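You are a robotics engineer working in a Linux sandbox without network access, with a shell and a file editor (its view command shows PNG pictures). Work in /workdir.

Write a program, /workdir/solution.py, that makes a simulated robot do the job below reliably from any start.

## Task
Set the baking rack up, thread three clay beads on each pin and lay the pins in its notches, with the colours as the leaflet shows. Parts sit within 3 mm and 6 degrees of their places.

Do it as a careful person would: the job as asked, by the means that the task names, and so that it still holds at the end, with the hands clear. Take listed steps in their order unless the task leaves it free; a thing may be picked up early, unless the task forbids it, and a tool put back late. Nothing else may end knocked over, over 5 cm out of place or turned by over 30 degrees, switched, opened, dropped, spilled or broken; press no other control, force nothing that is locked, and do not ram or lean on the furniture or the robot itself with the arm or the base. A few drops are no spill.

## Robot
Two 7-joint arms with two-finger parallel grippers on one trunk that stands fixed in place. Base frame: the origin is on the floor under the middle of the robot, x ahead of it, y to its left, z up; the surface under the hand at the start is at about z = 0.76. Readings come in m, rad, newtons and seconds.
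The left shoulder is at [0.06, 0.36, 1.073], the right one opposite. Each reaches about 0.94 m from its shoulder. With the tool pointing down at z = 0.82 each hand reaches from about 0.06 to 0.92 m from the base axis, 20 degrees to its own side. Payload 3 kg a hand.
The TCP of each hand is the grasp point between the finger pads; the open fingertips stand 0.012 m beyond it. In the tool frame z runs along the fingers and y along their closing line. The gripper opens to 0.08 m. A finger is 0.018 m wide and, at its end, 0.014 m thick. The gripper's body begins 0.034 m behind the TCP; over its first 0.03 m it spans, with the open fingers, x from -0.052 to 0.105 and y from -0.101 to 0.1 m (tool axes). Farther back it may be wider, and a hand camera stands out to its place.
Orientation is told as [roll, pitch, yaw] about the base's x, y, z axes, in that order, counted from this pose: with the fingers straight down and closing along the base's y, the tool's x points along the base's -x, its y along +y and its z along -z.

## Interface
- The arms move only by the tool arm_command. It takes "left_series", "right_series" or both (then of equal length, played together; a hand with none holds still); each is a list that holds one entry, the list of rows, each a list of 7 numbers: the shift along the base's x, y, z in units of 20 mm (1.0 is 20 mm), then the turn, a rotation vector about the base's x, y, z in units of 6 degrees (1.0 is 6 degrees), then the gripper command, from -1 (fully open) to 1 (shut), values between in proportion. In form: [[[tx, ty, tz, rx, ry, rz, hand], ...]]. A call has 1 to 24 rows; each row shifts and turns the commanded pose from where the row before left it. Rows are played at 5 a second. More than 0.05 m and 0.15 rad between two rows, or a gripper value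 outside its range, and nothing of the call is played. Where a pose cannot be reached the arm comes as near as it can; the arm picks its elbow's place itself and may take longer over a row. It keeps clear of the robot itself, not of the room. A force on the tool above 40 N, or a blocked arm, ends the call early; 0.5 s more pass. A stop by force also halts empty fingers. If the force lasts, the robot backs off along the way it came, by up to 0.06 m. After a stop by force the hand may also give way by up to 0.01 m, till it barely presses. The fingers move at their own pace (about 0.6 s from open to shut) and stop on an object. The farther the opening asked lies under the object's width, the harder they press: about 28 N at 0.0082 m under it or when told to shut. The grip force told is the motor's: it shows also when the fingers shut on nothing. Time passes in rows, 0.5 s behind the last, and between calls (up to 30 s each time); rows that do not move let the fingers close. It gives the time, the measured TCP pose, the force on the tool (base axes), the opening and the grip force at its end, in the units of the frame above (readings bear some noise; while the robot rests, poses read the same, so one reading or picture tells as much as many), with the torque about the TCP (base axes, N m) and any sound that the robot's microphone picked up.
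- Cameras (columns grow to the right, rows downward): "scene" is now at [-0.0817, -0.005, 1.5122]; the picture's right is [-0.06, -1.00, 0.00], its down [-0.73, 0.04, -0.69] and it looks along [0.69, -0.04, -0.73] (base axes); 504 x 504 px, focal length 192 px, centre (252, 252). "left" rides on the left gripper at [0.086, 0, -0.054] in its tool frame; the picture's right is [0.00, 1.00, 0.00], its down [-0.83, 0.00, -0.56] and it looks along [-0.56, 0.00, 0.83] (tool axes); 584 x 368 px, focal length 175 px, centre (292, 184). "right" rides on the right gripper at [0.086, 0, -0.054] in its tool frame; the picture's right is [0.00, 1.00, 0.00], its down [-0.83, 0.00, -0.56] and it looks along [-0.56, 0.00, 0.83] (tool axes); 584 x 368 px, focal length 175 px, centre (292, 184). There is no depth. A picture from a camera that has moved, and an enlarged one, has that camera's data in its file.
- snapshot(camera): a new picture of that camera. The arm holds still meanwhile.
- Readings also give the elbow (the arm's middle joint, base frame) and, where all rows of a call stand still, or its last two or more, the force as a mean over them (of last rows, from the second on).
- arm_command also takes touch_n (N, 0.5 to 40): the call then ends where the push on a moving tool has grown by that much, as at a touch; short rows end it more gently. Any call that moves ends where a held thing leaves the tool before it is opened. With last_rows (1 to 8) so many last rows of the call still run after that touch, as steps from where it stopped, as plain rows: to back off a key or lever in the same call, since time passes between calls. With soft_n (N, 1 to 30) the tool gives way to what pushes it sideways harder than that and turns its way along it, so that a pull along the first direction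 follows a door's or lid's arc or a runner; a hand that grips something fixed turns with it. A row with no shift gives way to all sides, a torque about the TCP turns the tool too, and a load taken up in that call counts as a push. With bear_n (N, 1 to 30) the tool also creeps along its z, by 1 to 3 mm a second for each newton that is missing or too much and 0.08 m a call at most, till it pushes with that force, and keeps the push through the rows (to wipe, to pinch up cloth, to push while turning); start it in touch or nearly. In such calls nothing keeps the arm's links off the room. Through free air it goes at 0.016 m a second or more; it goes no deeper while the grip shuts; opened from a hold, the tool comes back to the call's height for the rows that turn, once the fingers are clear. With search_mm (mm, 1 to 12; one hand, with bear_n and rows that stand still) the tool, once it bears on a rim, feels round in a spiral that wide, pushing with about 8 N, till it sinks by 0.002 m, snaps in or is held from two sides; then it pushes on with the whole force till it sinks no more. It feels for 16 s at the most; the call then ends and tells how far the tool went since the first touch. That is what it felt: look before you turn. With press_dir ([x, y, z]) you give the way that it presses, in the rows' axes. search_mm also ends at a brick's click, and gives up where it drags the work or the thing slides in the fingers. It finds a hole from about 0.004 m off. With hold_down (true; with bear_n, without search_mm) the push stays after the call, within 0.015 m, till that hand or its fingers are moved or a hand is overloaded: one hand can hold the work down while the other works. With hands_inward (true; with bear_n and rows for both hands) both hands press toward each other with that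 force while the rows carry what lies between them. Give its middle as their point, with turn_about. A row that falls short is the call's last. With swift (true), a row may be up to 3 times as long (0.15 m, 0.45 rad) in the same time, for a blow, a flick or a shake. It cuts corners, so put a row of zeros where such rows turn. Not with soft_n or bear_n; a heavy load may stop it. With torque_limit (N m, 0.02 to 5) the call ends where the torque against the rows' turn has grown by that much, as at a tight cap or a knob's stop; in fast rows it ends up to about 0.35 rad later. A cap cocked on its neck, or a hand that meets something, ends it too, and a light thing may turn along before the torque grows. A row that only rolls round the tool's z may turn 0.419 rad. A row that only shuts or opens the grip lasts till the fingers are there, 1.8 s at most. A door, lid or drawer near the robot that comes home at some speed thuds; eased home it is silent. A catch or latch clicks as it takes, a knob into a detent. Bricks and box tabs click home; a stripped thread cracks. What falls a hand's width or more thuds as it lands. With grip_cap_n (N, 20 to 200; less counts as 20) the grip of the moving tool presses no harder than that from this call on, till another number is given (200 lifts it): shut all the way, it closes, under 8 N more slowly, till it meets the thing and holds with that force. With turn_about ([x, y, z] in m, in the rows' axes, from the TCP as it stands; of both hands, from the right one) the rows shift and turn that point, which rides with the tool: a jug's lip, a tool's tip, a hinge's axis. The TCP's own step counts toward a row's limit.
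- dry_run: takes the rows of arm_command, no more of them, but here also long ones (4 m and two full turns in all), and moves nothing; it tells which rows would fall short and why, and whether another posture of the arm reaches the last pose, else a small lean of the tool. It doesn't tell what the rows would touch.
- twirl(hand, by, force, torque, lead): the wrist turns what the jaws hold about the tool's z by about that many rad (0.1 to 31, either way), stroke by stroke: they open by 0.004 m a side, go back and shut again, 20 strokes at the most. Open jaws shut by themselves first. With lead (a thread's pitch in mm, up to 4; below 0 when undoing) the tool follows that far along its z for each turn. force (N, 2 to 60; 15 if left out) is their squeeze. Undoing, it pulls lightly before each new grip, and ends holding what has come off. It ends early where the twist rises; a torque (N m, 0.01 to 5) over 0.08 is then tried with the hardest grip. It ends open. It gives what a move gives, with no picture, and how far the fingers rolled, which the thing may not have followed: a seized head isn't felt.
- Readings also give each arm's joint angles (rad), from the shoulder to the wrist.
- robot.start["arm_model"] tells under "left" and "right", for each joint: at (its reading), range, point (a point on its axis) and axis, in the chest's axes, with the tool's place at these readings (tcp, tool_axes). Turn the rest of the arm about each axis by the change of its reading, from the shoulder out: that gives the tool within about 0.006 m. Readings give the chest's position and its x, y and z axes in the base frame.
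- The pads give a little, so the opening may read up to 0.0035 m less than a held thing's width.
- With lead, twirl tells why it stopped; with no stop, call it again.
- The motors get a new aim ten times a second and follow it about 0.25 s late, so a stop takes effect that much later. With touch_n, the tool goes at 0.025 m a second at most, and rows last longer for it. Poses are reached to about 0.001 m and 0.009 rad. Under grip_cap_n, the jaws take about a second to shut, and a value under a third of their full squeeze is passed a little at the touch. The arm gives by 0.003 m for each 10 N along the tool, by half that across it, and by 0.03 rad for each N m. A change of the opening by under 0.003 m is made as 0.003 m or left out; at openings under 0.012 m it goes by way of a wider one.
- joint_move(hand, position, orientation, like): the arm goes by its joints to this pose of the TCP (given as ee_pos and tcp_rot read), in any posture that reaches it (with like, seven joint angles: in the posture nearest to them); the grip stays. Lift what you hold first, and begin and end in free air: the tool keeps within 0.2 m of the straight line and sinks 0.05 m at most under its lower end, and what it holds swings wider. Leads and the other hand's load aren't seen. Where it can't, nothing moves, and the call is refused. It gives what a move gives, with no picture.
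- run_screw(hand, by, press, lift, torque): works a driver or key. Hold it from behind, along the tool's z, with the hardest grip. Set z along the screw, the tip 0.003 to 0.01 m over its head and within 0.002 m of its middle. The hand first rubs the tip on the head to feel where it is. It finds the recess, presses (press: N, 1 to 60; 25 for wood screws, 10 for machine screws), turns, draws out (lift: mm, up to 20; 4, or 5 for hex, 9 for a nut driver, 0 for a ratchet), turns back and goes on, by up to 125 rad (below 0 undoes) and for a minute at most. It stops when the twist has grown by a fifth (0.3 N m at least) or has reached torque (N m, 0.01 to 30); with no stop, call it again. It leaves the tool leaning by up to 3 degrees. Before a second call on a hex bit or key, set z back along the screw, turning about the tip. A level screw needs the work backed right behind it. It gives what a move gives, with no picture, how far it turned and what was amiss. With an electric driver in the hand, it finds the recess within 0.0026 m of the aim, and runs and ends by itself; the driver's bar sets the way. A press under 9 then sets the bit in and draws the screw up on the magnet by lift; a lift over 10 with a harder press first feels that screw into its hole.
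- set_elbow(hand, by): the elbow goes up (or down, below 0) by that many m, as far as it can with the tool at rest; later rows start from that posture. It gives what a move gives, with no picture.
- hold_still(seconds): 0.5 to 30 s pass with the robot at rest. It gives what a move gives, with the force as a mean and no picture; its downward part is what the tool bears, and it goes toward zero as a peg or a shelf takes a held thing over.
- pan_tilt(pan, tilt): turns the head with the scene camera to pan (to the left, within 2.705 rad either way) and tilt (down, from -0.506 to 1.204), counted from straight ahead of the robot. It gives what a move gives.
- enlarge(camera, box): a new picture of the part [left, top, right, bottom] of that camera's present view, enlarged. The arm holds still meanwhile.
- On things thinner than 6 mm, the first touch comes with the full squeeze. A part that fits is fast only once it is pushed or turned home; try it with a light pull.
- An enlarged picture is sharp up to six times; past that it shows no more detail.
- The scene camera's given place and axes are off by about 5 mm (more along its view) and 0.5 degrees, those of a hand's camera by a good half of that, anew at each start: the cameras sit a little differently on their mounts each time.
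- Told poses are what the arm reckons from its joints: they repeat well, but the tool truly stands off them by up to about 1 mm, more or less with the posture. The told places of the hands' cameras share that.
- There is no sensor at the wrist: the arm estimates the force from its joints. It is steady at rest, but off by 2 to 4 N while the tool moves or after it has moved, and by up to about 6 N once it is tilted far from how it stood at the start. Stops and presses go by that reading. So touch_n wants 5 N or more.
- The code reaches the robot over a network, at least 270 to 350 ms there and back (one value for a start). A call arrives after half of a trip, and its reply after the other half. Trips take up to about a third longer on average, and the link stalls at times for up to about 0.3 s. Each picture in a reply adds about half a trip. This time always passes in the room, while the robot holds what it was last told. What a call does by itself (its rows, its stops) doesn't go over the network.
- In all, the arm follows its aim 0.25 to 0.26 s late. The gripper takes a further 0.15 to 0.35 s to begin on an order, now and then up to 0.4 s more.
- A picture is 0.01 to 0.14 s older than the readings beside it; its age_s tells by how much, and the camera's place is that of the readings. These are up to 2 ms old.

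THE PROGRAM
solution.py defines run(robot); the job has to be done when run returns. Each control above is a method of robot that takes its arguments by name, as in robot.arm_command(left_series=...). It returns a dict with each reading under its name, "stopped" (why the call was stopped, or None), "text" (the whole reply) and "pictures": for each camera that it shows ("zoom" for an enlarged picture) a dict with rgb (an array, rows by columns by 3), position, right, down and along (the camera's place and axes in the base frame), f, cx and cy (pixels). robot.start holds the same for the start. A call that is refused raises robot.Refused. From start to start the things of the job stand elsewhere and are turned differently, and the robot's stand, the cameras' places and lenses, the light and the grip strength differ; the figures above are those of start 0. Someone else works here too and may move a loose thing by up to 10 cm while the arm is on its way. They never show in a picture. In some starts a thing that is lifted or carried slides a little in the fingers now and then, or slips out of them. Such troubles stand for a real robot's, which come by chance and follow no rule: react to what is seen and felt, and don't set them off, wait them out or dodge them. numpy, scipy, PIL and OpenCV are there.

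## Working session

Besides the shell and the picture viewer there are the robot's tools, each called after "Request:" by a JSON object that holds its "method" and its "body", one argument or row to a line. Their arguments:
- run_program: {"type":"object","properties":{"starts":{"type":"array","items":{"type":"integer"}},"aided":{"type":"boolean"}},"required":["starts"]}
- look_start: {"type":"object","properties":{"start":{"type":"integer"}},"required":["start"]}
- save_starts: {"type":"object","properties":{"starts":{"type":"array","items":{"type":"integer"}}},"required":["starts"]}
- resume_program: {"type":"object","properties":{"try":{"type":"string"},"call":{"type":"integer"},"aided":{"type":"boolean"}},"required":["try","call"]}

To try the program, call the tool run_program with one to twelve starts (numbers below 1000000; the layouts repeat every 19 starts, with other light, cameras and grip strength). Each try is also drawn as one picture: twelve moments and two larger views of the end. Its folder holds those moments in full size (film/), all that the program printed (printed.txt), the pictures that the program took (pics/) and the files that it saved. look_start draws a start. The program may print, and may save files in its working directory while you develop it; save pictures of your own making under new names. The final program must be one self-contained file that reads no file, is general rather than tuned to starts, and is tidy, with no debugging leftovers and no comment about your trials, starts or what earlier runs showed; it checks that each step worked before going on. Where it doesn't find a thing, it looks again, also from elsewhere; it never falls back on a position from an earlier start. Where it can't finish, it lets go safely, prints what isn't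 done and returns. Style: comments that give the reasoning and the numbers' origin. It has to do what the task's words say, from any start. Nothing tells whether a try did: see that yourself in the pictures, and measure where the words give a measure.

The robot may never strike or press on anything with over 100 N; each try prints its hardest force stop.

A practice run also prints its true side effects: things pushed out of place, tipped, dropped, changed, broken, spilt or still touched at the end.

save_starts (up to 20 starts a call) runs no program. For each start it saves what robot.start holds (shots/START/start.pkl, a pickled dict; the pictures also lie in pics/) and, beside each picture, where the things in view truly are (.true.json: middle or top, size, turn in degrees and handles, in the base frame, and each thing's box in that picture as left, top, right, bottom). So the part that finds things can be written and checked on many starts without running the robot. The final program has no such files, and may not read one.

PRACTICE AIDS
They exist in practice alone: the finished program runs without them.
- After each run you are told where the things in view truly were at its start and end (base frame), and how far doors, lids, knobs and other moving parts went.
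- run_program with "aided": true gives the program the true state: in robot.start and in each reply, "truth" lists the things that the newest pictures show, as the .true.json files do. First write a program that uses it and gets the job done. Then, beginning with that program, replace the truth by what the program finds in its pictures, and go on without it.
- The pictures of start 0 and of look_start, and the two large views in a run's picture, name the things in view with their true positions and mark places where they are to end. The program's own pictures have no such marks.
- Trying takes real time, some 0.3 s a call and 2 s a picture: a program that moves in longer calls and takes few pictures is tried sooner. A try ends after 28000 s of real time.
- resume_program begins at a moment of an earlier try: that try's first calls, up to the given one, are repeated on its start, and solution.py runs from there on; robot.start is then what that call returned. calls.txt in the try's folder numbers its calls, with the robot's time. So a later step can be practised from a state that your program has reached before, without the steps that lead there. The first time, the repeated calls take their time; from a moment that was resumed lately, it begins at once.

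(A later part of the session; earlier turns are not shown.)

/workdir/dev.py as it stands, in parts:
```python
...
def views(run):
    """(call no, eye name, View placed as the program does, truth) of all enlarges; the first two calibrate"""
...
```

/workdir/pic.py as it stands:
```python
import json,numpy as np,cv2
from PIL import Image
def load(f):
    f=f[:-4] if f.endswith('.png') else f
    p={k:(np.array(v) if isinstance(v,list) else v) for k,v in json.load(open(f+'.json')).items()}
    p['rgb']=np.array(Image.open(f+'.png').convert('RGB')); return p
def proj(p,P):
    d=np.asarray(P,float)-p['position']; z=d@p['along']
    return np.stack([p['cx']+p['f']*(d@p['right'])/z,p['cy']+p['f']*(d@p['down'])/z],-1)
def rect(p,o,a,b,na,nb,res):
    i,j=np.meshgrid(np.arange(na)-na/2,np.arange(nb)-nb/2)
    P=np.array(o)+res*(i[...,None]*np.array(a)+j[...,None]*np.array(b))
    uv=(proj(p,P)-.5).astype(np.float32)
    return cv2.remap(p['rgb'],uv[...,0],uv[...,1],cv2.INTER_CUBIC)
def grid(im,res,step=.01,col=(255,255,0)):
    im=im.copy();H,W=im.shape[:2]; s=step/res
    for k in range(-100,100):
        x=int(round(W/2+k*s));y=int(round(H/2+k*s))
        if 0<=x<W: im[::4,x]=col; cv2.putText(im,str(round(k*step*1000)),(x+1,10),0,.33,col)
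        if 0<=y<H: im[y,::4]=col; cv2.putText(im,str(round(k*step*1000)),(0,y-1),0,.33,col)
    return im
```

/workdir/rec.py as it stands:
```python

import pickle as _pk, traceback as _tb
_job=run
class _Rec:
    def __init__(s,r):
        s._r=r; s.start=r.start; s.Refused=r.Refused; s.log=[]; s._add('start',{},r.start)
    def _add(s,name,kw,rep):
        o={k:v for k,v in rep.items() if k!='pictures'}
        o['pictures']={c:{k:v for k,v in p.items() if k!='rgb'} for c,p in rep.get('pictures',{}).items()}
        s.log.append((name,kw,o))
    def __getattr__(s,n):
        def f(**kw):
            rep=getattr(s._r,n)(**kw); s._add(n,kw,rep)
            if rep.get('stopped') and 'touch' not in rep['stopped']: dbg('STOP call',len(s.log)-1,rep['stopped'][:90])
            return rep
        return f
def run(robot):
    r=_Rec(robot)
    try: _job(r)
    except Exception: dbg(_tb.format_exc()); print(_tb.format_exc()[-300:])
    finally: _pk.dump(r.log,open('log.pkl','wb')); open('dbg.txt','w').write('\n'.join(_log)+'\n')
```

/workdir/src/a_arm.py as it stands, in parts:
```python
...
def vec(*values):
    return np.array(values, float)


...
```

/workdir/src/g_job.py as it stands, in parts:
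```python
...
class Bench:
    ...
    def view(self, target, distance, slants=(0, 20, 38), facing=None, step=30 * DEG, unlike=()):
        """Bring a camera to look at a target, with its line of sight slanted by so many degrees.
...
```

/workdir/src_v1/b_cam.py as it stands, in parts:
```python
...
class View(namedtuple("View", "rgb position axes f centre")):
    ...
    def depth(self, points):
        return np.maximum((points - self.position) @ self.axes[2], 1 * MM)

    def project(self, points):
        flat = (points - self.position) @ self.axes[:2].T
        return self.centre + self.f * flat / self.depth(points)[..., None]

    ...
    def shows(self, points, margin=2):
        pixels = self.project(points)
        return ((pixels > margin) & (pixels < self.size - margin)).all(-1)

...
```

```bash
cd /workdir; cat src/h_job.py
```

```text
# ---------------------------------------------------------------------------
# The job
# ---------------------------------------------------------------------------

# How a hand takes a bead: the arm, its pose, its opening, and the tilt at which the bead's hole is upright.
Grasp = namedtuple("Grasp", "arm pose opening upright")


class Job(Bench):
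    """Each step looks first, returns True if it sees its work done, and else works on it."""

    def __init__(self, robot):
        super().__init__(robot)
        self.taken = None           # where the hand went down for a part, and how wide open
        self.mounted, self.lifted, self.laid = set(), set(), set()

    def take(self, arm, pose, least, most):
        """Come down round a part with open fingers, and grip it."""
        self.taken = pose, arm.opening
        arm.settle(pose.at_height(arm.p[2]))
        if arm.feel(pose, step=4 * MM, touch=8):
            raise Trouble("the fingers met something on their way down")
        arm.settle(pose)
        if not least < arm.grip(0.0) < most:
            raise Trouble(f"the fingers closed to {arm.width / MM:.1f} mm")

    def lift(self, name, load, rise):
        """Draw a part straight up, slowly, since it may have to leave a slot or hole."""
        self.room.things.pop(name, None)
        self.load = load
        self.active.move(self.active.pose.moved(rise * UP), step=5 * MM)

    def let_go(self, opening=None):
        arm = self.active
        arm.grip(opening or self.taken[1])
        self.load = self.taken = None
        arm.move(arm.pose.moved(40 * MM * UP), step=15 * MM)

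    def clear_hand(self):
        """After a step broke off: put back what the hand still holds, and come up."""
        if self.taken:
            if self.load is not None and self.active.holds:
                self.travel(self.active, self.taken[0].moved(25 * MM * UP))
                self.active.feel(self.taken[0])
            self.let_go()

    # --- Sides -------------------------------------------------------------

    def find_side(self, side):
        """A side that stands in any of the slots, perhaps with one end on the rim."""
        slots = np.r_[self.board.at(SIDE_HOMES), self.base.at(SIDE_SEATS)]
        slots = [slot for slot in slots if abs(self.board.R[:, 0] @ (slot - self.sides[1 - side].centre)) > 20 * MM]
        slots.sort(key=lambda slot: np.linalg.norm(slot - self.sides[side].centre))
        R = self.base.R
        for slot, slants in itertools.product(slots, [(45, 35), (55, 25)]):
            # Its face shows the notches, which tell its place far better than its top does.
            self.view(slot + 12 * MM * UP, 0.16, slants, self.base.yaw, np.pi)
            view = self.look(plate_points(Plate(slot + 8 * MM * UP, R), 1), 12 * MM)
            # An end that is up on the rim raises the middle by half the slot's depth.
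            guesses = [Plate(slot, R)] + [
                Plate(slot + v * R[:, 1] + SLOT_DEPTH / 2 * UP, R @ turn(vec(np.sign(v) * 5 * DEG, 0, 0)))
                for v in vec(2, 7, 12, 17, -2, -7, -12, -17) * MM]
            plate = fit_side(view, guesses, vec(1 * MM, 3 * MM, 2 * MM, 2 * DEG, 1.5 * DEG, 0.5 * DEG))
            if plate:
                dbg('  side', side, 'at', (R.T @ (plate.centre - slot) / MM).round(1), (turn_between(np.eye(3), R.T @ plate.R) / DEG).round(1))
                self.enter_side(side, plate)
                return plate
        raise Trouble("a side of the rack is not to be found")

    def plan_side(self, side, plate):
        """The arm, and its poses for taking a side and for seating it."""
        opening = 16 * MM
        seat = self.base.at(SIDE_SEATS[side])
        name, near = ("side", side), [("side", 0), ("side", 1), "base", "holder"]

        def options():
            # The hand is wider than the way to the pins, so it has to pass between two of them.
            for tilt, along, arm in itertools.product(vec(0, -7, 7, -15, 15, -25, 25) * DEG,
                                                      vec(7.5, 0, -7.5, 20, -20, 32, -32, 52, -52) * MM,
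                                                      self.by_preference()):
                grip = vec(0, along, 6 * MM)
                for yaw in self.yaws(arm, seat, np.pi, self.base.yaw + np.pi / 2):
                    forward = plate.R[:, 1] * np.sign(plate.R[:, 1] @ level(yaw))
                    take = Pose(plate.centre + plate.R @ grip, yaw, tilt - np.arcsin(forward[2]))
                    put = Pose(seat + self.base.R @ grip, yaw, tilt)
                    # Next to the other side there is never much room, so that does not count in the rating.
                    if min(self.room.gap([pose], opening, [name]) for pose in (take, put)) > 1.5 * MM:
                        yield both(*(self.room.rate(arm, pose, opening, near) for pose in (take, put))), (arm, take, put)

        choice = best(options())
        if choice is None:
            raise Trouble("no hand can carry a side to its slot")
        choice[0].opening = opening
        return choice

    def mount_side(self, side):
        """Stand a side in its slot in the base."""
        plate = self.find_side(side)
        seat = self.base.at(SIDE_SEATS[side])
        if np.linalg.norm(plate.centre - seat) < TOLERANCE and abs(plate.R[2, 1]) < 1.5 * DEG:
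            self.mounted.add(side)
            return True
        arm, take, put = self.plan_side(side, plate)
        dbg('side', side, arm.name, round(put.tilt / DEG), (self.base.local(put.p) / MM).round())
        self.travel(arm, take.moved(40 * MM * UP))
        self.take(arm, take, 2.5 * MM, 7 * MM)
        put = put.moved(put.R @ (take.R.T @ (arm.p - take.p) * vec(1, 0, 1)))
        self.lift(("side", side), cubes((plate_points(plate, 20 * MM) - arm.p) @ arm.R, 5 * MM), 25 * MM)
        self.travel(arm, put.moved((SLOT_DEPTH + 15 * MM) * UP))
        base = fit_base(self.look(self.base.at(rectangle(*BASE)), 10 * MM), self.base, 3 * MM) or self.base
        dbg('  base', (self.base.local(base.origin) / MM).round(1))
        put = Pose(base.at(self.base.local(put.p)), put.yaw + wrap(base.yaw - self.base.yaw), put.tilt)
        self.insert_side(put)
        self.enter_side(side, Plate(seat, self.base.R))
        self.let_go()

    def insert_side(self, put):
        """Feel a held side into the slot; if it has slid in the fingers, the slot lies a little aside."""
        arm = self.active
        for along in vec(0, 4, -4, 8, -8, 12, -12) * MM:
            arm.settle(put.moved(along * self.base.R[:, 1] + (SLOT_DEPTH + 12 * MM) * UP))
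            # The slot's bevel pushes the hand aside; going on from where it stopped follows the bevel.
            for _ in range(4):
                before = arm.p[2]
                touched = arm.feel(arm.pose.at_height(put.p[2] - 1 * MM), touch=8)
                dbg('  insert', along, touched, (self.base.R.T @ (arm.p - put.p) / MM).round(1), arm.force)
                if not touched or before - arm.p[2] < 0.4 * MM or arm.p[2] < put.p[2] + 1 * MM:
                    break
            # A side that stops short may only be let go if the slot holds it from both faces.
            stop = arm.pose
            if stop.p[2] < put.p[2] + 2 * MM or all(
                    arm.feel(stop.moved(way * self.base.R[:, 0]), step=1 * MM) for way in (3 * MM, -3 * MM)):
                arm.feel(stop, step=1 * MM)
                return
            arm.move(arm.pose.moved(10 * MM * UP), step=5 * MM)
        raise Trouble("the side does not go into its slot")

    # --- Beads -------------------------------------------------------------

    def grasps(self, bead, centre, axis, any_way=False):
        """Rated ways to take a loose bead; any_way gives up on being able to thread it from the grasp."""
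        lying = axis[2] < 0.5 and not any_way
        # A lying bead is taken with the tool leaning along its hole, and then turned by a right angle.
        tilts = [(35, -55), (25, -65), (-15, 75)] if lying else [(t, t) for t in (0, -15, 15, 28)]
        for (tilt, upright), arm in itertools.product(np.array(tilts) * DEG, self.by_preference()):
            # The lowest corner of a fingertip stays 2 mm off the floor.
            height = self.room.floor(centre) + 14 * MM * np.cos(tilt) + 9 * MM * abs(np.sin(tilt))
            yaws = self.yaws(arm, centre, np.pi, heading(axis)) if lying else self.yaws(arm, centre, 15 * DEG, self.board.yaw)
            for (opening, ahead), yaw in itertools.product(vec([40, 0], [30, 0], [30, 4], [30, -4]) * MM, yaws):
                pose = Pose(centre + ahead * level(yaw), yaw, tilt).at_height(height)
                yield self.room.rate(arm, pose, opening, [bead]), Grasp(arm, pose, opening, upright)

    def tip(self, pin):
        return self.pins[pin].middle + PIN_LENGTH / 2 * self.pins[pin].axis

    def measure_pin(self, pin):
        """Find how a pin leans in its hole.  Each look tells its place across the view, so it takes two."""
        foot, beads = self.board.at(PIN_FEET[pin]), self.pins[pin].beads
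        top = foot + PIN_LENGTH * UP
        bare = min(PIN_LENGTH - COLLAR_TOP - len(beads) * BEAD_LENGTH - 12 * MM, 45 * MM)
        views, yaws = [], []
        for _ in range(4):
            self.view(top - bare / 2 * UP, 0.13, (45, 35, 55), step=15 * DEG, unlike=yaws[-2:])
            yaws.append(self.active.pose.yaw)
            views.append(self.look([top, top - bare * UP], 12 * MM))
            tip = fit_standing_pin(views, foot, bare) if len(views) > 1 else None
            if tip is not None:
                axis = unit(tip - foot)
                self.enter_pin(pin, Skewer(tip - PIN_LENGTH / 2 * axis, axis, beads))
                return
        raise Trouble(f"the {PIN_NAMES[pin]} pin is not to be seen in the block")

    def threadings(self, arm, pin, held, tilt):
        """Rated poses in which a held bead is well down on a pin."""
        target = self.tip(pin) - 7 * MM * UP
        for yaw in self.yaws(arm, target, 15 * DEG, self.board.yaw):
            pose = holding(held, target, yaw, tilt)
            yield self.room.rate(arm, pose, 34 * MM, [("pin", pin)], least=4 * MM), pose

    def plan_bead(self, bead, centre, axis):
        """The best grasp from which the same hand can thread the bead, or None."""
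        onward = {}

        def options():
            for rating, grasp in self.grasps(bead, centre, axis):
                key = grasp.arm, grasp.upright
                if rating is not None and key not in onward:
                    held = grasp.pose.R.T @ (centre - grasp.pose.p)
                    pose = best(self.threadings(grasp.arm, bead.pin, held, grasp.upright))
                    onward[key] = pose and self.room.rate(grasp.arm, pose, 34 * MM, [("pin", bead.pin)])
                yield both(rating, onward.get(key)), grasp

        return best(options())

    def pick_bead(self, bead, grasp, centre, axis):
        """Take a bead.  Returns its centre and axis in tool axes."""
        arm, pose = grasp.arm, grasp.pose
        arm.opening = grasp.opening
        self.travel(arm, pose.moved(45 * MM * UP))
        found = self.measure_bead(bead, centre, 8 * MM)
        if found is None or abs(found[1] @ axis) < np.cos(15 * DEG):
            raise Trouble(f"{bead.name} is no longer as it was")
        swing = 0.0 if axis[2] > 0.5 else wrap(heading(found[1]) - heading(axis), np.pi)
        self.take(arm, Pose(pose.p + (found[0] - centre) * vec(1, 1, 0), pose.yaw + swing, pose.tilt), 17 * MM, 26 * MM)
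        held = (arm.R.T @ (found[0] - arm.p)) * vec(1, 0, 1), arm.R.T @ found[1]
        self.lift(bead, cubes(held[0], BEAD_RADIUS), 20 * MM)
        return held

    def bead_in_hand(self, bead, centre, axis):
        """Measure a held bead anew, since it may have slid or turned; all in tool axes."""
        arm = self.active
        view = self.look(arm.p + arm.R @ centre, 20 * MM)
        guesses = [(arm.p + arm.R @ (centre + vec(x, 0, z) * MM), arm.R @ turn(vec(0, swing * DEG, 0)) @ axis)
                   for swing in (0, 30, -30) for x in (0, 5, -5) for z in (0, 5, -5)]
        found = fit_bead(view, bead.colour, guesses, np.diag([2, 0.6, 2]) * MM @ arm.R.T)
        if found is None:
            raise Trouble(f"{bead.name} is not to be seen between the fingers")
        dbg('  in hand', ((arm.R.T @ (found[0] - arm.p) - centre) / MM).round(1), ((arm.R.T @ found[1] - axis) / DEG).round(1))
        return arm.R.T @ (found[0] - arm.p), arm.R.T @ found[1]

    def thread(self, bead):
        """Put a bead on its pin, which stands in the block."""
        if bead.lifted and self.is_threaded(bead):
            return True
        bead.lifted = False
        centre, axis = self.find_bead(bead)
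        grasp = self.plan_bead(bead, centre, axis)
        if grasp is None:
            return self.shift_bead(bead, centre, axis)
        arm, pin, tilt = grasp.arm, bead.pin, grasp.upright
        dbg(bead.name, arm.name, 'tilt', round(grasp.pose.tilt / DEG), 'open', grasp.opening)
        held, axis = self.pick_bead(bead, grasp, centre, axis)
        bead.lifted = True
        for _ in range(3):
            self.measure_pin(pin)
            held, axis = self.bead_in_hand(bead, held, axis)
            tilt += wrap(-np.arctan2(axis[0], axis[2]) - tilt, np.pi)
            goal = best(self.threadings(arm, pin, held, tilt))
            if goal is None:
                break
            self.travel(arm, goal.moved(36 * MM * UP))
            arm.settle(goal.moved(22 * MM * UP))
            touched = arm.feel(goal)
            dbg('  thread tilt', round(tilt / DEG), 'touched', touched, ((arm.p - goal.p) / MM).round(1), arm.force)
            # From 9 mm on, the tip is through the hole's funnel.
            if arm.p[2] - goal.p[2] < 8 * MM:
                return self.let_go(34 * MM)
            arm.move(arm.pose.moved(15 * MM * UP), step=5 * MM)
        raise Trouble(f"{bead.name} does not go onto its pin")

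    def is_threaded(self, bead):
        middle, axis, _ = self.pins[bead.pin]
        place = middle + STACKED[bead.place] * axis
        along_block = self.board.yaw + np.pi / 2
        for attempt in range(3):
            self.view(place, 0.17, (45, 35), step=15 * DEG, unlike=[along_block] + [self.active.pose.yaw] * attempt)
            view = self.look(place, 20 * MM)
            found = fit_bead(view, bead.colour, [(place, axis)], np.diag([2, 2, 1.5]) * MM, 3 * DEG)
            if found and np.linalg.norm(found[0] - place) < 5 * MM and has_colour(view, found[0], bead.colour, self.colours):
                bead.threaded = True
                self.enter_pin(bead.pin, Skewer(middle, axis, STACKED[:bead.place + 1]))
                return True
        return False

    def shift_bead(self, bead, centre, axis):
        """Move a bead that cannot be threaded from where it is to a free spot near the pins."""
        grasp = best(self.grasps(bead, centre, axis, any_way=True))
        if grasp is None:
            raise Trouble(f"no hand can get at {bead.name}")
        dbg('shift', bead.name, grasp.arm.name)
        arm, tilt = grasp.arm, grasp.pose.tilt
        held, _ = self.pick_bead(bead, grasp, centre, axis)
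        things = np.concatenate(list(self.room.things.values()))
        spots = self.board.at(sheet(vec(0.1, -0.04, MAT + BEAD_RADIUS), vec(0.15, 0, 0), vec(0, 0.1, 0), 25 * MM)).reshape(-1, 3)
        spots = [spot for spot in spots if np.linalg.norm((things[:, :3] - spot)[:, :2], axis=1).min() > 45 * MM]
        spots.sort(key=lambda spot: np.linalg.norm(spot - self.board.origin))
        poses = (holding(held, spot, yaw, tilt) for spot in spots for yaw in self.yaws(arm, spot, 45 * DEG, self.board.yaw))
        pose = best((self.room.rate(arm, pose.moved(3 * MM * UP), 34 * MM), pose) for pose in poses)
        if pose is None:
            raise Trouble(f"there is no free spot for {bead.name}")
        self.travel(arm, pose.moved(30 * MM * UP))
        arm.feel(pose.moved(-1.5 * MM * UP), step=3 * MM)
        self.enter_bead(bead, arm.p + arm.R @ held)
        self.let_go(34 * MM)

    # --- Pins --------------------------------------------------------------

    def in_notches(self, pin, shift=0.0):
        return self.base.at(shift, NOTCHES[pin], NOTCH_HEIGHT)

    def plan_pin(self, pin):
        """The arm, and its poses for taking a pin by its tip and for laying it."""
        opening, name = 18 * MM, ("pin", pin)
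        middle, axis, _ = self.pins[pin]
        # The grasp point is so near the tip that the fingers stay outside the rack.
        reach = PIN_LENGTH / 2 - 5.5 * MM
        point, goal = middle + reach * axis, self.in_notches(pin, reach + 0.5 * MM)
        rack = [name, "base", ("side", 0)]

        def options():
            for tilt, arm in itertools.product(vec(45, 35, 55) * DEG, self.by_preference()):
                puts = (Pose(goal, yaw, tilt) for yaw in self.yaws(arm, goal, 2 * np.pi, self.base.yaw))
                put = best((self.room.rate(arm, pose, opening, rack), pose) for pose in puts)
                ways = (15 * DEG, self.board.yaw) if axis[2] > 0.99 else (2 * np.pi, heading(axis))
                for yaw in self.yaws(arm, point, *ways) if put else ():
                    take = Pose(point, yaw, tilt - np.arctan2(axis[2], axis @ level(yaw)))
                    yield both(*(self.room.rate(arm, pose, opening, rack) for pose in (take, put))), (arm, take, put)

        choice = best(options())
        if choice is None:
            raise Trouble(f"no hand can carry the {PIN_NAMES[pin]} pin to the rack")
        choice[0].opening = opening
        return choice

    def carry_pin(self, pin):
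        """Take a threaded pin by its tip, turn it level and lay it in its notches."""
        arm, take, put = self.plan_pin(pin)
        dbg('pin', pin, arm.name, round(take.tilt / DEG))
        middle, axis, _ = self.pins[pin]
        self.travel(arm, take.moved(35 * MM * UP))
        self.take(arm, take, 2 * MM, 7 * MM)
        held = Skewer(arm.R.T @ (middle - arm.p), arm.R.T @ axis, STACKED)
        self.lifted.add(pin)
        self.lift(("pin", pin), cubes(skewer_balls(held)[:, :3], BEAD_RADIUS), 30 * MM)

        # Until it is over the rack the pin stays tip up, so that the beads rest on the collar.
        above = put.moved(0.13 * UP)
        self.travel(arm, above._replace(tilt=put.tilt - 45 * DEG))
        arm.move(put.moved(0.08 * UP), put.moved(30 * MM * UP), step=20 * MM, turn_step=0.08)
        view = self.look(np.r_[skewer_balls(held)[:, :3] @ arm.R.T + arm.p, self.base.at(rectangle(*BASE))], 5 * MM)
        # It may have slid out a little, or sagged about the pads.
        guesses = [Skewer(arm.p + R @ (held.middle - out * held.axis), R @ held.axis, STACKED)
                   for R in (arm.R @ turn(vec(0, sag, 0)) for sag in vec(0, -7, -14, 7) * DEG)
                   for out in vec(0, 5, 10) * MM]
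        seen = fit_skewer(view, self.colours[pin], guesses, vec(3 * MM, 1.5 * MM, 3 * MM, 1.5 * DEG, 4 * DEG, 0.5 * MM))
        if seen is None:
            raise Trouble(f"the {PIN_NAMES[pin]} pin is not to be seen in the hand")
        base = fit_base(view, self.base, 3 * MM) or self.base
        dbg('  base', (self.base.local(base.origin) / MM).round(1), 'in hand', ((arm.R.T @ (seen.middle - arm.p) - held.middle) / MM).round(1))
        middle = arm.R.T @ (seen.middle - arm.p)
        yaw, tilt = arm.pose.yaw + wrap(base.yaw - heading(seen.axis)), arm.pose.tilt + np.arcsin(seen.axis[2])

        def pose(shift, rise):
            return holding(middle, base.at(shift, NOTCHES[pin], NOTCH_HEIGHT + rise), yaw, tilt)

        # It goes down 3 mm to the right, where collar and beads have equal room, and slides home at the bottom.
        arm.settle(pose(3 * MM, 22 * MM))
        touched = arm.feel(pose(3 * MM, 1.5 * MM))
        if arm.p[2] > pose(3 * MM, 6 * MM).p[2]:
            raise Trouble(f"the {PIN_NAMES[pin]} pin does not go into its notches")
        goal = pose(0.3 * MM, 0.5 * MM)
        arm.resync()
        touched2 = arm.feel(goal, step=1 * MM)
        dbg('  lay touched', touched, touched2, (base.R.T @ (arm.p - goal.p) / MM).round(1), arm.force)
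        self.enter_pin(pin, Skewer(self.in_notches(pin), self.base.R[:, 0], STACKED))
        self.let_go()

    def measure_laid(self, pin):
        """A pin that lies in its notches with the right beads on it, in the base's frame; or None."""
        place = self.in_notches(pin)
        # Seen aslant from the front or the back, a pin that rides high stands out as well.
        for slants in (30, 20), (10, 40):
            self.view(place, 0.16, slants, self.base.yaw + np.pi / 2, np.pi)
            view = self.look(np.r_[self.base.at(rectangle(*BASE)), place + np.outer([-0.065, 0.065], self.base.R[:, 0])], 5 * MM)
            base = fit_base(view, self.base, 3 * MM)
            if base is None:
                continue
            guesses = [Skewer(base.at(shift, NOTCHES[pin], NOTCH_HEIGHT), base.R[:, 0], STACKED + slide)
                       for shift in vec(0, 4, -4) * MM for slide in vec(0, 3.5, 7) * MM]
            seen = fit_skewer(view, self.colours[pin], guesses, vec(2 * MM, 1.5 * MM, 1 * MM, 1.5 * DEG, 1.5 * DEG, 2 * MM))
            if seen and all(has_colour(view, seen.middle + along * seen.axis, colour, self.colours)
                            for along, colour in zip(seen.beads, self.colours[pin])):
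                self.base = base
                self.enter_pin(pin, seen)
                seen = Skewer(base.local(seen.middle), seen.axis @ base.R, seen.beads)
                dbg('  laid', pin, ((seen.middle - vec(0, NOTCHES[pin], NOTCH_HEIGHT)) / MM).round(1), (seen.axis[1:] / DEG).round(1), ((seen.middle[0] + seen.beads - BEAD_PLACES) / MM).round(1))
                return seen
        return None

    def slide_beads(self, pin, place, shift):
        """Slide a bead along its pin; it pushes those in its way."""
        # Between the beads of two pins there are 18 mm, which leaves a finger 2 mm on either side.
        opening, rack = 26 * MM, [("pin", k) for k in range(3)] + [("side", 0), ("side", 1)]
        middle, axis, beads = self.pins[pin]
        centre = middle + beads[place] * axis - BEAD_SAG * UP
        # Toward the middle of the rack the fingers keep farther from the sides.
        point = centre + 7 * MM * UP + (1 - place) * 2 * MM * axis
        poses = ((arm, Pose(point, yaw, tilt * DEG)) for tilt in (0, 10, -10) for arm in self.by_preference()
                 for yaw in self.yaws(arm, centre, np.pi, self.base.yaw))
        choice = best((self.room.rate(arm, pose, opening, rack), (arm, pose)) for arm, pose in poses)
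        if choice is None:
            raise Trouble(f"no hand can get at the beads of the {PIN_NAMES[pin]} pin")
        arm, pose = choice
        arm.opening = opening
        self.travel(arm, pose.moved(45 * MM * UP))
        found = fit_bead(self.look(centre, 20 * MM), self.colours[pin, place], [(centre, axis)], np.diag([2, 2, 0.7]) * MM, 2 * DEG)
        dbg('  slide', place, round(shift / MM, 1), arm.name, found and (self.base.R.T @ (found[0] - centre) / MM).round(1))
        self.take(arm, pose.moved((found[0] - centre) * vec(1, 1, 0)) if found else pose, 17 * MM, 26 * MM)
        start = arm.p
        touched = arm.feel(arm.pose.moved(shift * axis), step=1 * MM, touch=8)
        dbg('  slid', touched, (self.base.R.T @ (arm.p - start) / MM).round(1), arm.force)
        self.let_go()

    def lay(self, pin):
        """Lay a threaded pin in its notches, with its beads where the leaflet draws them."""
        seen = self.measure_laid(pin) if pin in self.lifted else None
        if seen is None:
            self.measure_pin(pin)
            return self.carry_pin(pin)
        # The limits leave room within the tolerance for the play in slots and notches.
        off = seen.middle - vec(0, NOTCHES[pin], NOTCH_HEIGHT)
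        if abs(off[0]) > 1.8 * MM or np.linalg.norm(off) > TOLERANCE or seen.axis[0] < np.cos(3 * DEG):
            return self.carry_pin(pin)
        # The beads came down against the collar, and the leaflet has them up to 4 mm from there.
        short = BEAD_PLACES - seen.beads - off[0] / 2
        if np.abs(short).max() + abs(off[0]) / 2 < 2.1 * MM:
            self.laid.add(pin)
            return True
        way = np.sign(short[np.abs(short).argmax()])
        stray = np.flatnonzero(way * short > 0.8 * MM)
        self.slide_beads(pin, stray[0 if way > 0 else -1], short[stray].mean())

    # --- All of it ---------------------------------------------------------

    def insist(self, step, *arguments):
        for _ in range(9):
            try:
                self.clear_hand()
                if step(*arguments):
                    return
            except Trouble as trouble:
                print(f"Trying again: {trouble}.")
                dbg('TROUBLE', trouble, self.active.readings['time_s'], self.board.local(self.active.p).round(3))
        raise Trouble("a step keeps failing")

    def do(self):
        self.calibrate()
        self.find_kit()
        self.read_colours()
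        self.survey()
        for side in range(2):
            self.insist(self.mount_side, side)
        for bead in self.beads:
            self.insist(self.thread, bead)
        for pin in range(3):
            self.insist(self.lay, pin)
        self.park(self.active)


def run(robot):
    Job(robot).do()
```

```bash
cd /workdir; cat dev.py mont.py tab.py t_log.py; ls runs/019_start3 runs/019_start3/film; cat runs/019_start3/printed.txt | head -30
```

```text
import json,glob,pickle,time,sys,os
from PIL import Image
for f in sorted(glob.glob('/workdir/src/[0a-y]_*.py')): exec(compile(open(f).read(),f,'exec'))
from mont import mont
from pic import load
np.set_printoptions(suppress=True,linewidth=170)
def V(f): return View.of(load(f))
def draw(view,edges,met=None,k=1):
    im=cv2.resize(np.clip(view.rgb,0,255).astype(np.uint8),None,fx=k,fy=k,interpolation=cv2.INTER_CUBIC)
    for i,e in enumerate(edges):
        px=e.pixels if hasattr(e,'pixels') else e
        for j,p in enumerate(px):
            c=(0,255,0) if met is None or met[i][j] else (255,0,255)
            x,y=np.floor(p*k).astype(int)
            if 0<=x<im.shape[1] and 0<=y<im.shape[0]: im[y:y+1+(k>1),x:x+1+(k>1)]=c
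    return im
def replay(run):
    """list of (call index, name, kw, reply with pictures loaded) for the calls with pictures"""
    f=glob.glob(run+'/**/log.pkl',recursive=True)[0]; log=pickle.load(open(f,'rb'))
    files=sorted(glob.glob(run+'/pics/*.json')); files=[x for x in files if not x.endswith('true.json') and '/000_' not in x]
    files.sort(key=lambda x:int(os.path.basename(x).split('_')[0]))
    k=0; out=[]; rd={}
    for i,(n,kw,r) in enumerate(log):
        rd.update(r); r=dict(rd); 
        if i==0:
            for c,p in r['pictures'].items(): p['file']=run+'/pics/000_'+c+'.png'
        else:
            for c,p in r['pictures'].items():
                p['file']=files[k][:-5]+'.png'; k+=1
        out.append((i,n,kw,r))
    assert k==len(files),(k,len(files))
    return out
def rgb(p): return np.array(Image.open(p['file']).convert('RGB'))
def tool(r,h): return np.array(r[h+'_ee_pos']),Rotation.from_euler('xyz',r[h+'_tcp_rot']).as_matrix()@TOOL_DOWN
def views(run):
    """(call no, eye name, View placed as the program does, truth) of all enlarges; the first two calibrate"""
    L=replay(run); st=L[0][3]; out=[]
    class A: pass
    eyes={}
    for i,n,kw,r in L:
        if n!='enlarge' or kw['camera']=='scene': continue
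        h=kw['camera']; pic=dict(r['pictures']['zoom']); pic['rgb']=rgb(pic)
        if h not in eyes:
            a=A(); a.name=h; a.robot=A(); a.robot.start={'pictures':{h:dict(st['pictures'][h],rgb=np.zeros((368,584,3)))}}
            eyes[h]=e=Eye(a); a.p,a.R=tool(r,h); a.width=r[h+'_gripper_width']
            a.robot.enlarge=lambda **k:{'pictures':{'zoom':pic}}; e.calibrate()
        e=eyes[h]; e.arm.p,e.arm.R=tool(r,h)
        v=e.placed(View.of(pic)); out.append(namedtuple('Shot','i hand view truth p R width file told')(i,h,v,r.get('truth',[]),e.arm.p,e.arm.R,r[h+'_gripper_width'],pic['file'],pic['position']))
    return out
def true_board(s):
    from tab import things,frame
    c,R,yaw=frame(things(s%19)); return Frame(vec(*c,.783),yaw*DEG)
import sys,numpy as np
from PIL import Image,ImageDraw
def mont(files,cols=2,out='v/a.png',rot=False,scale=1):
    ims=[Image.open(f).convert('RGB') if isinstance(f,str) else Image.fromarray(np.clip(np.nan_to_num(f),0,255).astype(np.uint8)).convert('RGB') for f in files]
    if rot: ims=[i.rotate(180) for i in ims]
    if scale!=1: ims=[i.resize((int(i.width*scale),int(i.height*scale)),Image.LANCZOS) for i in ims]
    w=max(i.width for i in ims);h=max(i.height for i in ims)
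    rows=-(-len(ims)//cols)
    g=Image.new('RGB',(w*cols,h*rows))
    d=ImageDraw.Draw(g)
    for k,i in enumerate(ims):
        g.paste(i,((k%cols)*w,(k//cols)*h))
        if isinstance(files[k],str): d.text(((k%cols)*w+3,(k//cols)*h+3),files[k].split('/')[-1][:-4],fill=(255,255,0))
    g.save(out)
if __name__=='__main__':
    a=sys.argv[1:]
    o={}
    while '=' in a[0]:
        k,v=a.pop(0).split('='); o[k]=v if k=='out' else eval(v)
    mont(a,**o)
import json,glob,numpy as np,sys,pickle
def things(s):
    out={}
    for c in ['scene','left','right']:
        for t in json.load(open(f'shots/{s}/pics/000_{c}.true.json'))['things']:
            out[(t['name'],tuple(t['centre']))]=t
    return list(out.values())
def frame(T):
    S=[t for t in T if t['name']=='notched rack side']
    a=np.radians(S[0]['yaw']);R=np.array([[np.cos(a),-np.sin(a)],[np.sin(a),np.cos(a)]])
    c=np.mean([t['centre'][:2] for t in S],0)
    return c+R@[.235,.025],R,S[0]['yaw']
if __name__=='__main__':
  for s in range(19):
    T=things(s)
    c,R,yaw=frame(T)
    d=pickle.load(open(f'shots/{s}/start.pkl','rb'))
    print('==',s,c.round(3),yaw,'L',np.round(d['left_ee_pos'],2),'R',np.round(d['right_ee_pos'],2))
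    for n in ['clay bead','bead rack leaflet']:
      o=[]
      for t in T:
        if t['name']!=n: continue
        l=R.T@(np.array(t['centre'][:2])-c)
        o.append('(%d,%d,%d%s)'%(round(l[0]*1e3),round(l[1]*1e3),round(t['centre'][2]*1e3),'' if t['tilt']==0 else ' T%d'%t['tilt']))
        if 'leaf' in n: o.append(str(t['yaw']-yaw))
      if o and (s>6 and n=='clay bead' or 'leaf' in n): print('   ',n[:8],' '.join(sorted(o)))
import sys,pickle,numpy as np
np.set_printoptions(suppress=True,linewidth=200)
run,a,b=sys.argv[1],int(sys.argv[2]),int(sys.argv[3])
log=pickle.load(open(run+'/log.pkl','rb')); h='left'
for i,(n,kw,r) in enumerate(log):
    if 'right_series' in kw: h='right'
    if 'left_series' in kw: h='left'
    if not a<=i<=b: continue
    if n=='arm_command':
        rows=np.array(kw[h+'_series'][0])
        print(i,'t%.1f'%r['time_s'],h[0],len(rows),'d',(rows[:,:3].sum(0)*20).round(1),'g%.2f'%rows[-1,6],kw.get('touch_n',''),'p',np.round(r[h+'_ee_pos'],4),'w',r[h+'_gripper_width'],r[h+'_gripper_force'],'F',r[h+'_wrist_force'],(r['stopped'] or '')[:70],r.get('sound',''))
    else: print(i,n,kw.get('camera',''))
runs/019_start3:
calls.txt
dbg.txt
film
film.png
log.pkl
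pics
printed.txt
solution.py

runs/019_start3/film:
00_0s.png
01_46s.png
02_85s.png
03_137s.png
04_195s.png
05_269s.png
06_372s.png
07_516s.png
08_675s.png
09_835s.png
10_983s.png
11_1114s.png
Trying again: the side does not go into its slot.
Trying again: the side does not go into its slot.
Trying again: the fingers met something on their way down.
Trying again: the fingers met something on their way down.
```

```bash
cd /workdir; grep -v -E "bead fit|pin fit|side fit|skewer fit|in hand|thread tilt|^ [ 0-9.]*\]" runs/019_start3/dbg.txt | cut -c1-200 | tail -90
```

```text
  insert 0.0 False [-0.1  0.2 -0.1] [0.8 0.8 1. ]
  side 0 at [1.5 0.5 0.3] [-0.3  1.9 -0. ]
  side 1 at [-0.8  0.6  0.1] [ 0.1  0.  -0. ]
side 1 left 0 [-38. -52.  20.]
  base [0. 0. 0.]
STOP call 118 stopped in row 11 (left hand): the force on the tool changed by as much as was asked; the 
  insert 0.0 True [-0.5  0.4 10. ] [ 0.9 -0.7  0.1]
STOP call 119 stopped in row 4 (left hand): the force on the tool changed by as much as was asked; the c
  insert 0.0 True [0.1 0.  9.9] [-0.1  0.8  1.5]
STOP call 125 stopped in row 11 (left hand): the force on the tool changed by as much as was asked; the 
  insert 0.004 True [-0.4  4.6  9.8] [-0.4  1.1  1. ]
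STOP call 126 stopped in row 4 (left hand): the force on the tool changed by as much as was asked; the c
  insert 0.004 True [-0.3  4.2  9.9] [-0.3  1.3  2.5]
STOP call 132 stopped in row 10 (left hand): the force on the tool changed by as much as was asked; the 
  insert -0.004 True [-0.1 -2.5  9.9] [0.3 1.7 1.9]
STOP call 133 stopped in row 4 (left hand): the force on the tool changed by as much as was asked; the c
  insert -0.004 True [-0.1 -2.5  9.9] [0.2 0.4 2.2]
STOP call 139 stopped in row 10 (left hand): the force on the tool changed by as much as was asked; the 
  insert 0.008 True [-0.6  8.7  9.9] [0.9 2.1 0.5]
STOP call 140 stopped in row 4 (left hand): the force on the tool changed by as much as was asked; the c
  insert 0.008 True [-0.3  8.8  9.9] [0.6 2.  0.5]
STOP call 144 stopped in row 9 (left hand): the force on the tool changed by as much as was asked; the c
  insert -0.008 True [-0.  -7.6  9.9] [0.3 3.  2. ]
STOP call 145 stopped in row 4 (left hand): the force on the tool changed by as much as was asked; the c
  insert -0.008 True [ 0.1 -7.6  9.9] [0.7 3.9 1.9]
STOP call 150 stopped in row 10 (left hand): the force on the tool changed by as much as was asked; the 
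  insert 0.012 True [-0.7 13.4 10. ] [0.  2.1 0.8]
STOP call 151 stopped in row 4 (left hand): the force on the tool changed by as much as was asked; the c
  insert 0.012 True [ 0.2 13.1  9.6] [-2.5  0.   1. ]
STOP call 155 stopped in row 9 (left hand): the force on the tool changed by as much as was asked; the c
  insert -0.012 True [ -0.  -12.4   9.8] [-0.7  1.5  1.3]
STOP call 156 stopped in row 4 (left hand): the force on the tool changed by as much as was asked; the c
  insert -0.012 True [ -0.1 -12.    9.8] [-0.7  1.7  0.3]
TROUBLE the side does not go into its slot 307.9 [-0.035 -0.064  0.039]
  side 1 at [-0.9  0.5  0.4] [ 0.3  0.1 -0.2]
side 1 left 0 [-38. -52.  20.]
  base [0. 0. 0.]
STOP call 176 stopped in row 10 (left hand): the force on the tool changed by as much as was asked; the 
  insert 0.0 True [-0.4  0.8 10.2] [-0.1  1.2  0.6]
STOP call 177 stopped in row 4 (left hand): the force on the tool changed by as much as was asked; the c
  insert 0.0 True [-0.2  1.  10.2] [-0.5  1.6  1.4]
STOP call 181 stopped in row 10 (left hand): the force on the tool changed by as much as was asked; the 
  insert 0.004 True [ 0.1  4.3 10.1] [-0.2  0.5  0.7]
STOP call 182 stopped in row 4 (left hand): the force on the tool changed by as much as was asked; the c
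  insert 0.004 True [-0.2  4.3 10.1] [0.3 1.3 2.5]
STOP call 187 stopped in row 10 (left hand): the force on the tool changed by as much as was asked; the 
  insert -0.004 True [-0. -4. 10.] [1.2 0.6 0.9]
STOP call 188 stopped in row 4 (left hand): the force on the tool changed by as much as was asked; the c
  insert -0.004 True [ 0.1 -3.8 10. ] [0.6 0.2 0.8]
STOP call 192 stopped in row 10 (left hand): the force on the tool changed by as much as was asked; the 
  insert 0.008 True [1.1 8.9 8.9] [-2.6 -0.4 -0.6]
  insert 0.008 False [0.7 9.1 2.4] [-3.4  0.1  5.6]
  side 1 at [0.  9.6 5.7] [ 5.6  0.3 -0.1]
side 1 left 7 [-38.  -0.  20.]
  base [0. 0. 0.]
  insert 0.0 False [0.6 0.5 0.5] [-2.2 -0.2  1.3]
  side 1 at [ 0.  -0.1 -0.1] [0.1 0.4 0. ]
bead 1 of the far pin left tilt 15 open 0.04
bead 2 of the far pin left tilt -15 open 0.04
bead 3 of the far pin right tilt 35 open 0.04
bead 1 of the middle pin left tilt 0 open 0.04
bead 2 of the middle pin left tilt 35 open 0.04
bead 3 of the middle pin left tilt 0 open 0.04
bead 1 of the near pin left tilt -15 open 0.04
bead 2 of the near pin left tilt 35 open 0.04
STOP call 392 stopped in row 12 (left hand): the force on the tool changed by as much as was asked; the 
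TROUBLE the fingers met something on their way down 767.5 [ 0.072 -0.213 -0.004]
bead 2 of the near pin left tilt 35 open 0.04
STOP call 401 stopped in row 12 (left hand): the force on the tool changed by as much as was asked; the 
TROUBLE the fingers met something on their way down 784.8 [ 0.073 -0.213 -0.004]
bead 2 of the near pin left tilt 35 open 0.04
bead 3 of the near pin left tilt 0 open 0.04
pin 0 left -45
  lay touched False False [ 0.8 -0.5 -0.7] [0.3 0.9 0.8]
  laid 0 [ 0.2  0.6 -1.1] [-0.2 -0.2] [-1.3 -2.1 -2.8]
  slide 0 2.1 right [-0.9 -0.9  0.2]
  slid False [ 1.9  0.2 -0.1] [ 0.9  1.9 -1.9]
  laid 0 [ 0.7  0.9 -1. ] [-0.5  0.3] [ 1.   0.2 -0.6]
pin 1 left -44
  lay touched False False [-0.7 -0.   0.2] [1.7 1.3 0.2]
  laid 1 [-0.1  0.4 -0.8] [ 0.3 -0.2] [-1.5 -2.5 -3.1]
  slide 0 2.3 left [ 0.8 -0.8  0.3]
  slid False [3.3 0.4 0.5] [ 0.1 -0.4  0.7]
  laid 1 [ 0.   0.5 -1. ] [ 0.2 -0.2] [1.6 1.1 0.7]
pin 2 left -45
  lay touched False False [ 0.3 -0.1 -0.6] [2.8 2.2 2.1]
  laid 2 [-0.6  1.3 -0.8] [-0.2 -0.3] [-2.2 -3.  -3.6]
  slide 0 2.6 left [ 0.8 -0.8  0.5]
  slid False [ 3.3 -0.   0.1] [-0.4  2.5  1.3]
  laid 2 [-0.5  1.1 -0.7] [-0.  -0.3] [ 1.1  0.5 -0.3]
```

View /workdir/runs/019_start3/film.png

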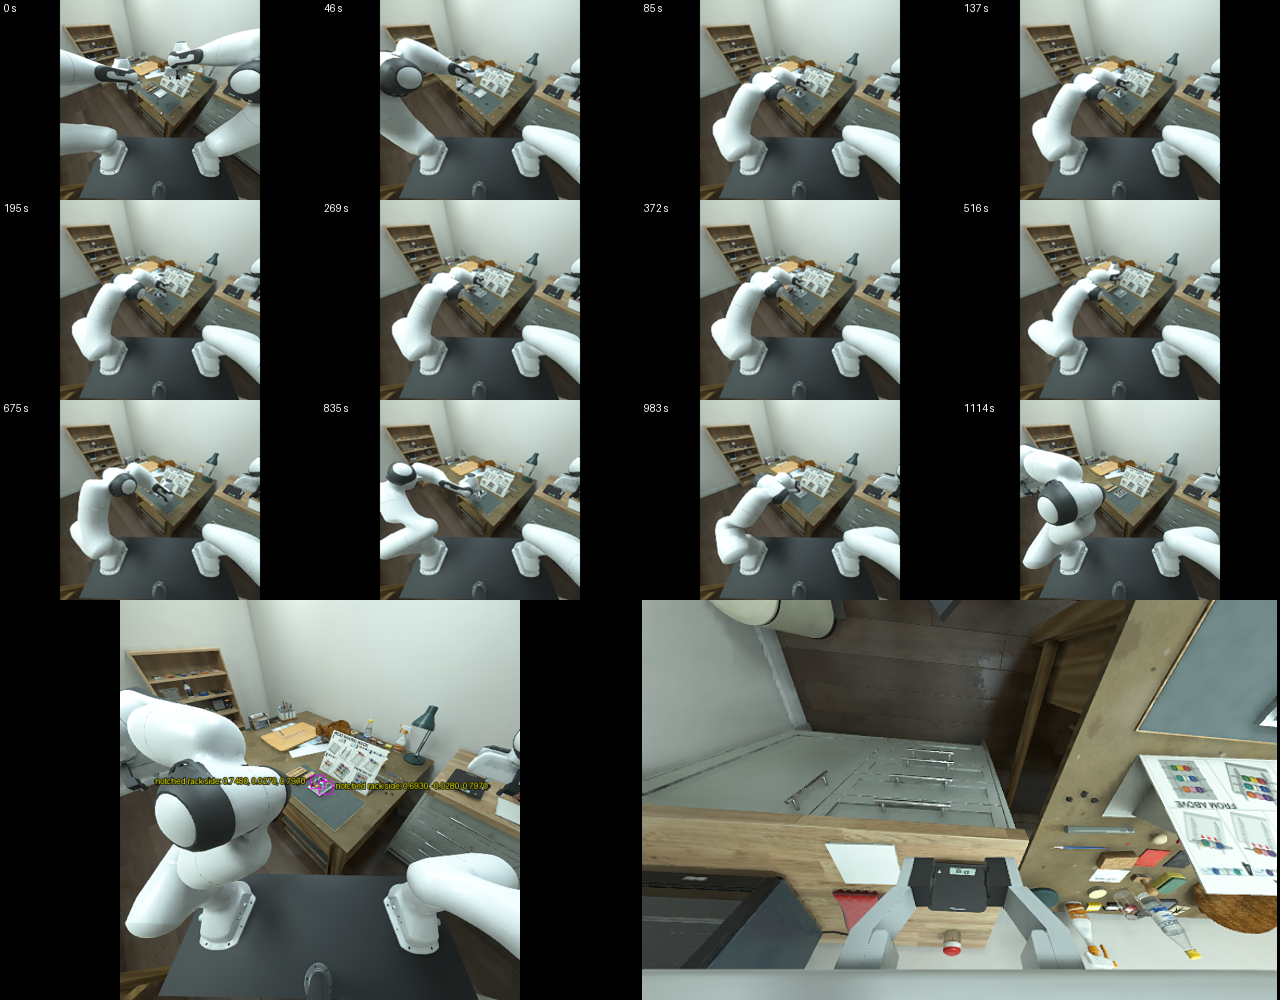

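```bash
cd /workdir; cat > src/0_dbg.py <<'E'
import numpy as _np
_np.set_printoptions(suppress=True, linewidth=250)
_log = []
def dbg(*a):
    _log.append(' '.join(str(x) for x in a))
    if __name__ in ('dev', '__main__') and not _quiet: print(_log[-1])
_quiet = False
E
sed -i "s/if rep.get('stopped') and 'touch' not in rep\['stopped'\]/if rep.get('stopped') and 'as was asked' not in rep['stopped']/" rec.py
grep -n -E "TROUBLE|^bead" runs/019_start0/dbg.txt | cut -c1-160 | tail -22; cat > t1.py <<'E'
from dev import *
import dev
S=views('runs/019_start0')
pickle.dump([(s.i,s.hand,s.file) for s in S],open('/tmp/s0.pkl','wb'))
print(len(S))
T=vec(0.527,-0.169,0.779)
for k,s in enumerate(S):
    if s.view.shows(T) and k>45 and k<90: print(k,s.i,s.hand,s.file[-14:],s.view.project(T).round(),round(s.view.f/s.view.depth(T)*0.022))
E
python3 t1.py | head -50
```

```text
16:bead 1 of the far pin left tilt 0 open 0.04
25:bead 2 of the far pin right tilt 35 open 0.04
34:bead 3 of the far pin left tilt 0 open 0.04
43:bead 1 of the middle pin left tilt 0 open 0.04
52:bead 2 of the middle pin left tilt 35 open 0.04
74:bead 3 of the middle pin left tilt 0 open 0.04
87:bead 1 of the near pin left tilt 25 open 0.03
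96:bead 2 of the near pin left tilt 0 open 0.04
106:TROUBLE bead 3 of the near pin is not to be found 629.4 [-0.221 -0.203  0.198]
108:TROUBLE bead 3 of the near pin is not to be found 680.1 [-0.222 -0.204  0.197]
110:TROUBLE bead 3 of the near pin is not to be found 730.4 [-0.223 -0.205  0.197]
111:TROUBLE the left hand stopped: the pose is out of reach 735.7 [0.352 0.052 0.19 ]
113:TROUBLE bead 3 of the near pin is not to be found 782.7 [-0.221 -0.203  0.196]
115:TROUBLE bead 3 of the near pin is not to be found 832.9 [-0.222 -0.204  0.196]
117:TROUBLE the left hand stopped: the pose is out of reach 869.2 [ 0.246 -0.168  0.196]
119:TROUBLE bead 3 of the near pin is not to be found 917.2 [-0.221 -0.202  0.197]
121:TROUBLE bead 3 of the near pin is not to be found 967.6 [-0.222 -0.203  0.196]
184
54 208 left s/246_zoom.png [471. 211.] 29
75 298 left s/343_zoom.png [295. 201.] 101
76 300 left s/345_zoom.png [302. 192.] 23
77 302 left s/347_zoom.png [297. 194.] 102
78 304 left s/349_zoom.png [302. 193.] 23
79 306 left s/351_zoom.png [240. 124.] 22
81 310 left s/355_zoom.png [532. 228.] 20
82 312 left s/357_zoom.png [352. 319.] 18
85 318 left s/364_zoom.png [243. 144.] 28
87 322 left s/368_zoom.png [561. 249.] 21
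88 324 left s/370_zoom.png [275. 355.] 18
89 326 left s/372_zoom.png [ 67. 330.] 15
```

```bash
cd /workdir; sed -n 96,112p runs/019_start0/dbg.txt; python3 mont.py cols=2 runs/019_start0/pics/{343,345,347,364}_zoom.png
```

```text
bead 2 of the near pin left tilt 0 open 0.04
   bead fit [2.  0.5 0.5 1.1 1.  0.6 0.4] 1.0
   pin fit [-1.   0.1 -0.6 -0.5  0.7] [0.92 0.75 0.83 0.5 ]
   bead fit [1.9 0.6 0.4 0.9 0.5 1.5 0.3 1.9 0.3 0.8 1.6 0.5 1.9 0.4 0.4 0.5 0.8 0.5
 0.8 1.2 0.6 0.8 0.4 0.9 0.6 1.2 0.3] 0.89
  in hand [-1.   0.   0.9] [-0.1 -0.1 -0. ]
  thread tilt 0 touched False [-0.3  0.4  0.7] [ 0.1  0.9 -0.2]
   bead fit [1.9] 0.94
   bead fit [0.9 0.4 0.5 0.5 0.3 0.4 0.5] 0.39
   bead fit [0.9 0.4 0.5 0.4 0.3 0.3 0.6] 0.42
TROUBLE bead 3 of the near pin is not to be found 629.4 [-0.221 -0.203  0.198]
   bead fit [0.8 0.4 0.5 0.4 0.5 0.3 0.3] 0.31
TROUBLE bead 3 of the near pin is not to be found 680.1 [-0.222 -0.204  0.197]
   bead fit [0.8 0.6 0.5 0.4 0.6 0.3 0.3] 0.33
TROUBLE bead 3 of the near pin is not to be found 730.4 [-0.223 -0.205  0.197]
TROUBLE the left hand stopped: the pose is out of reach 735.7 [0.352 0.052 0.19 ]
   bead fit [0.9 0.6 0.5 0.5 0.5 0.3 0.3] 0.44
```

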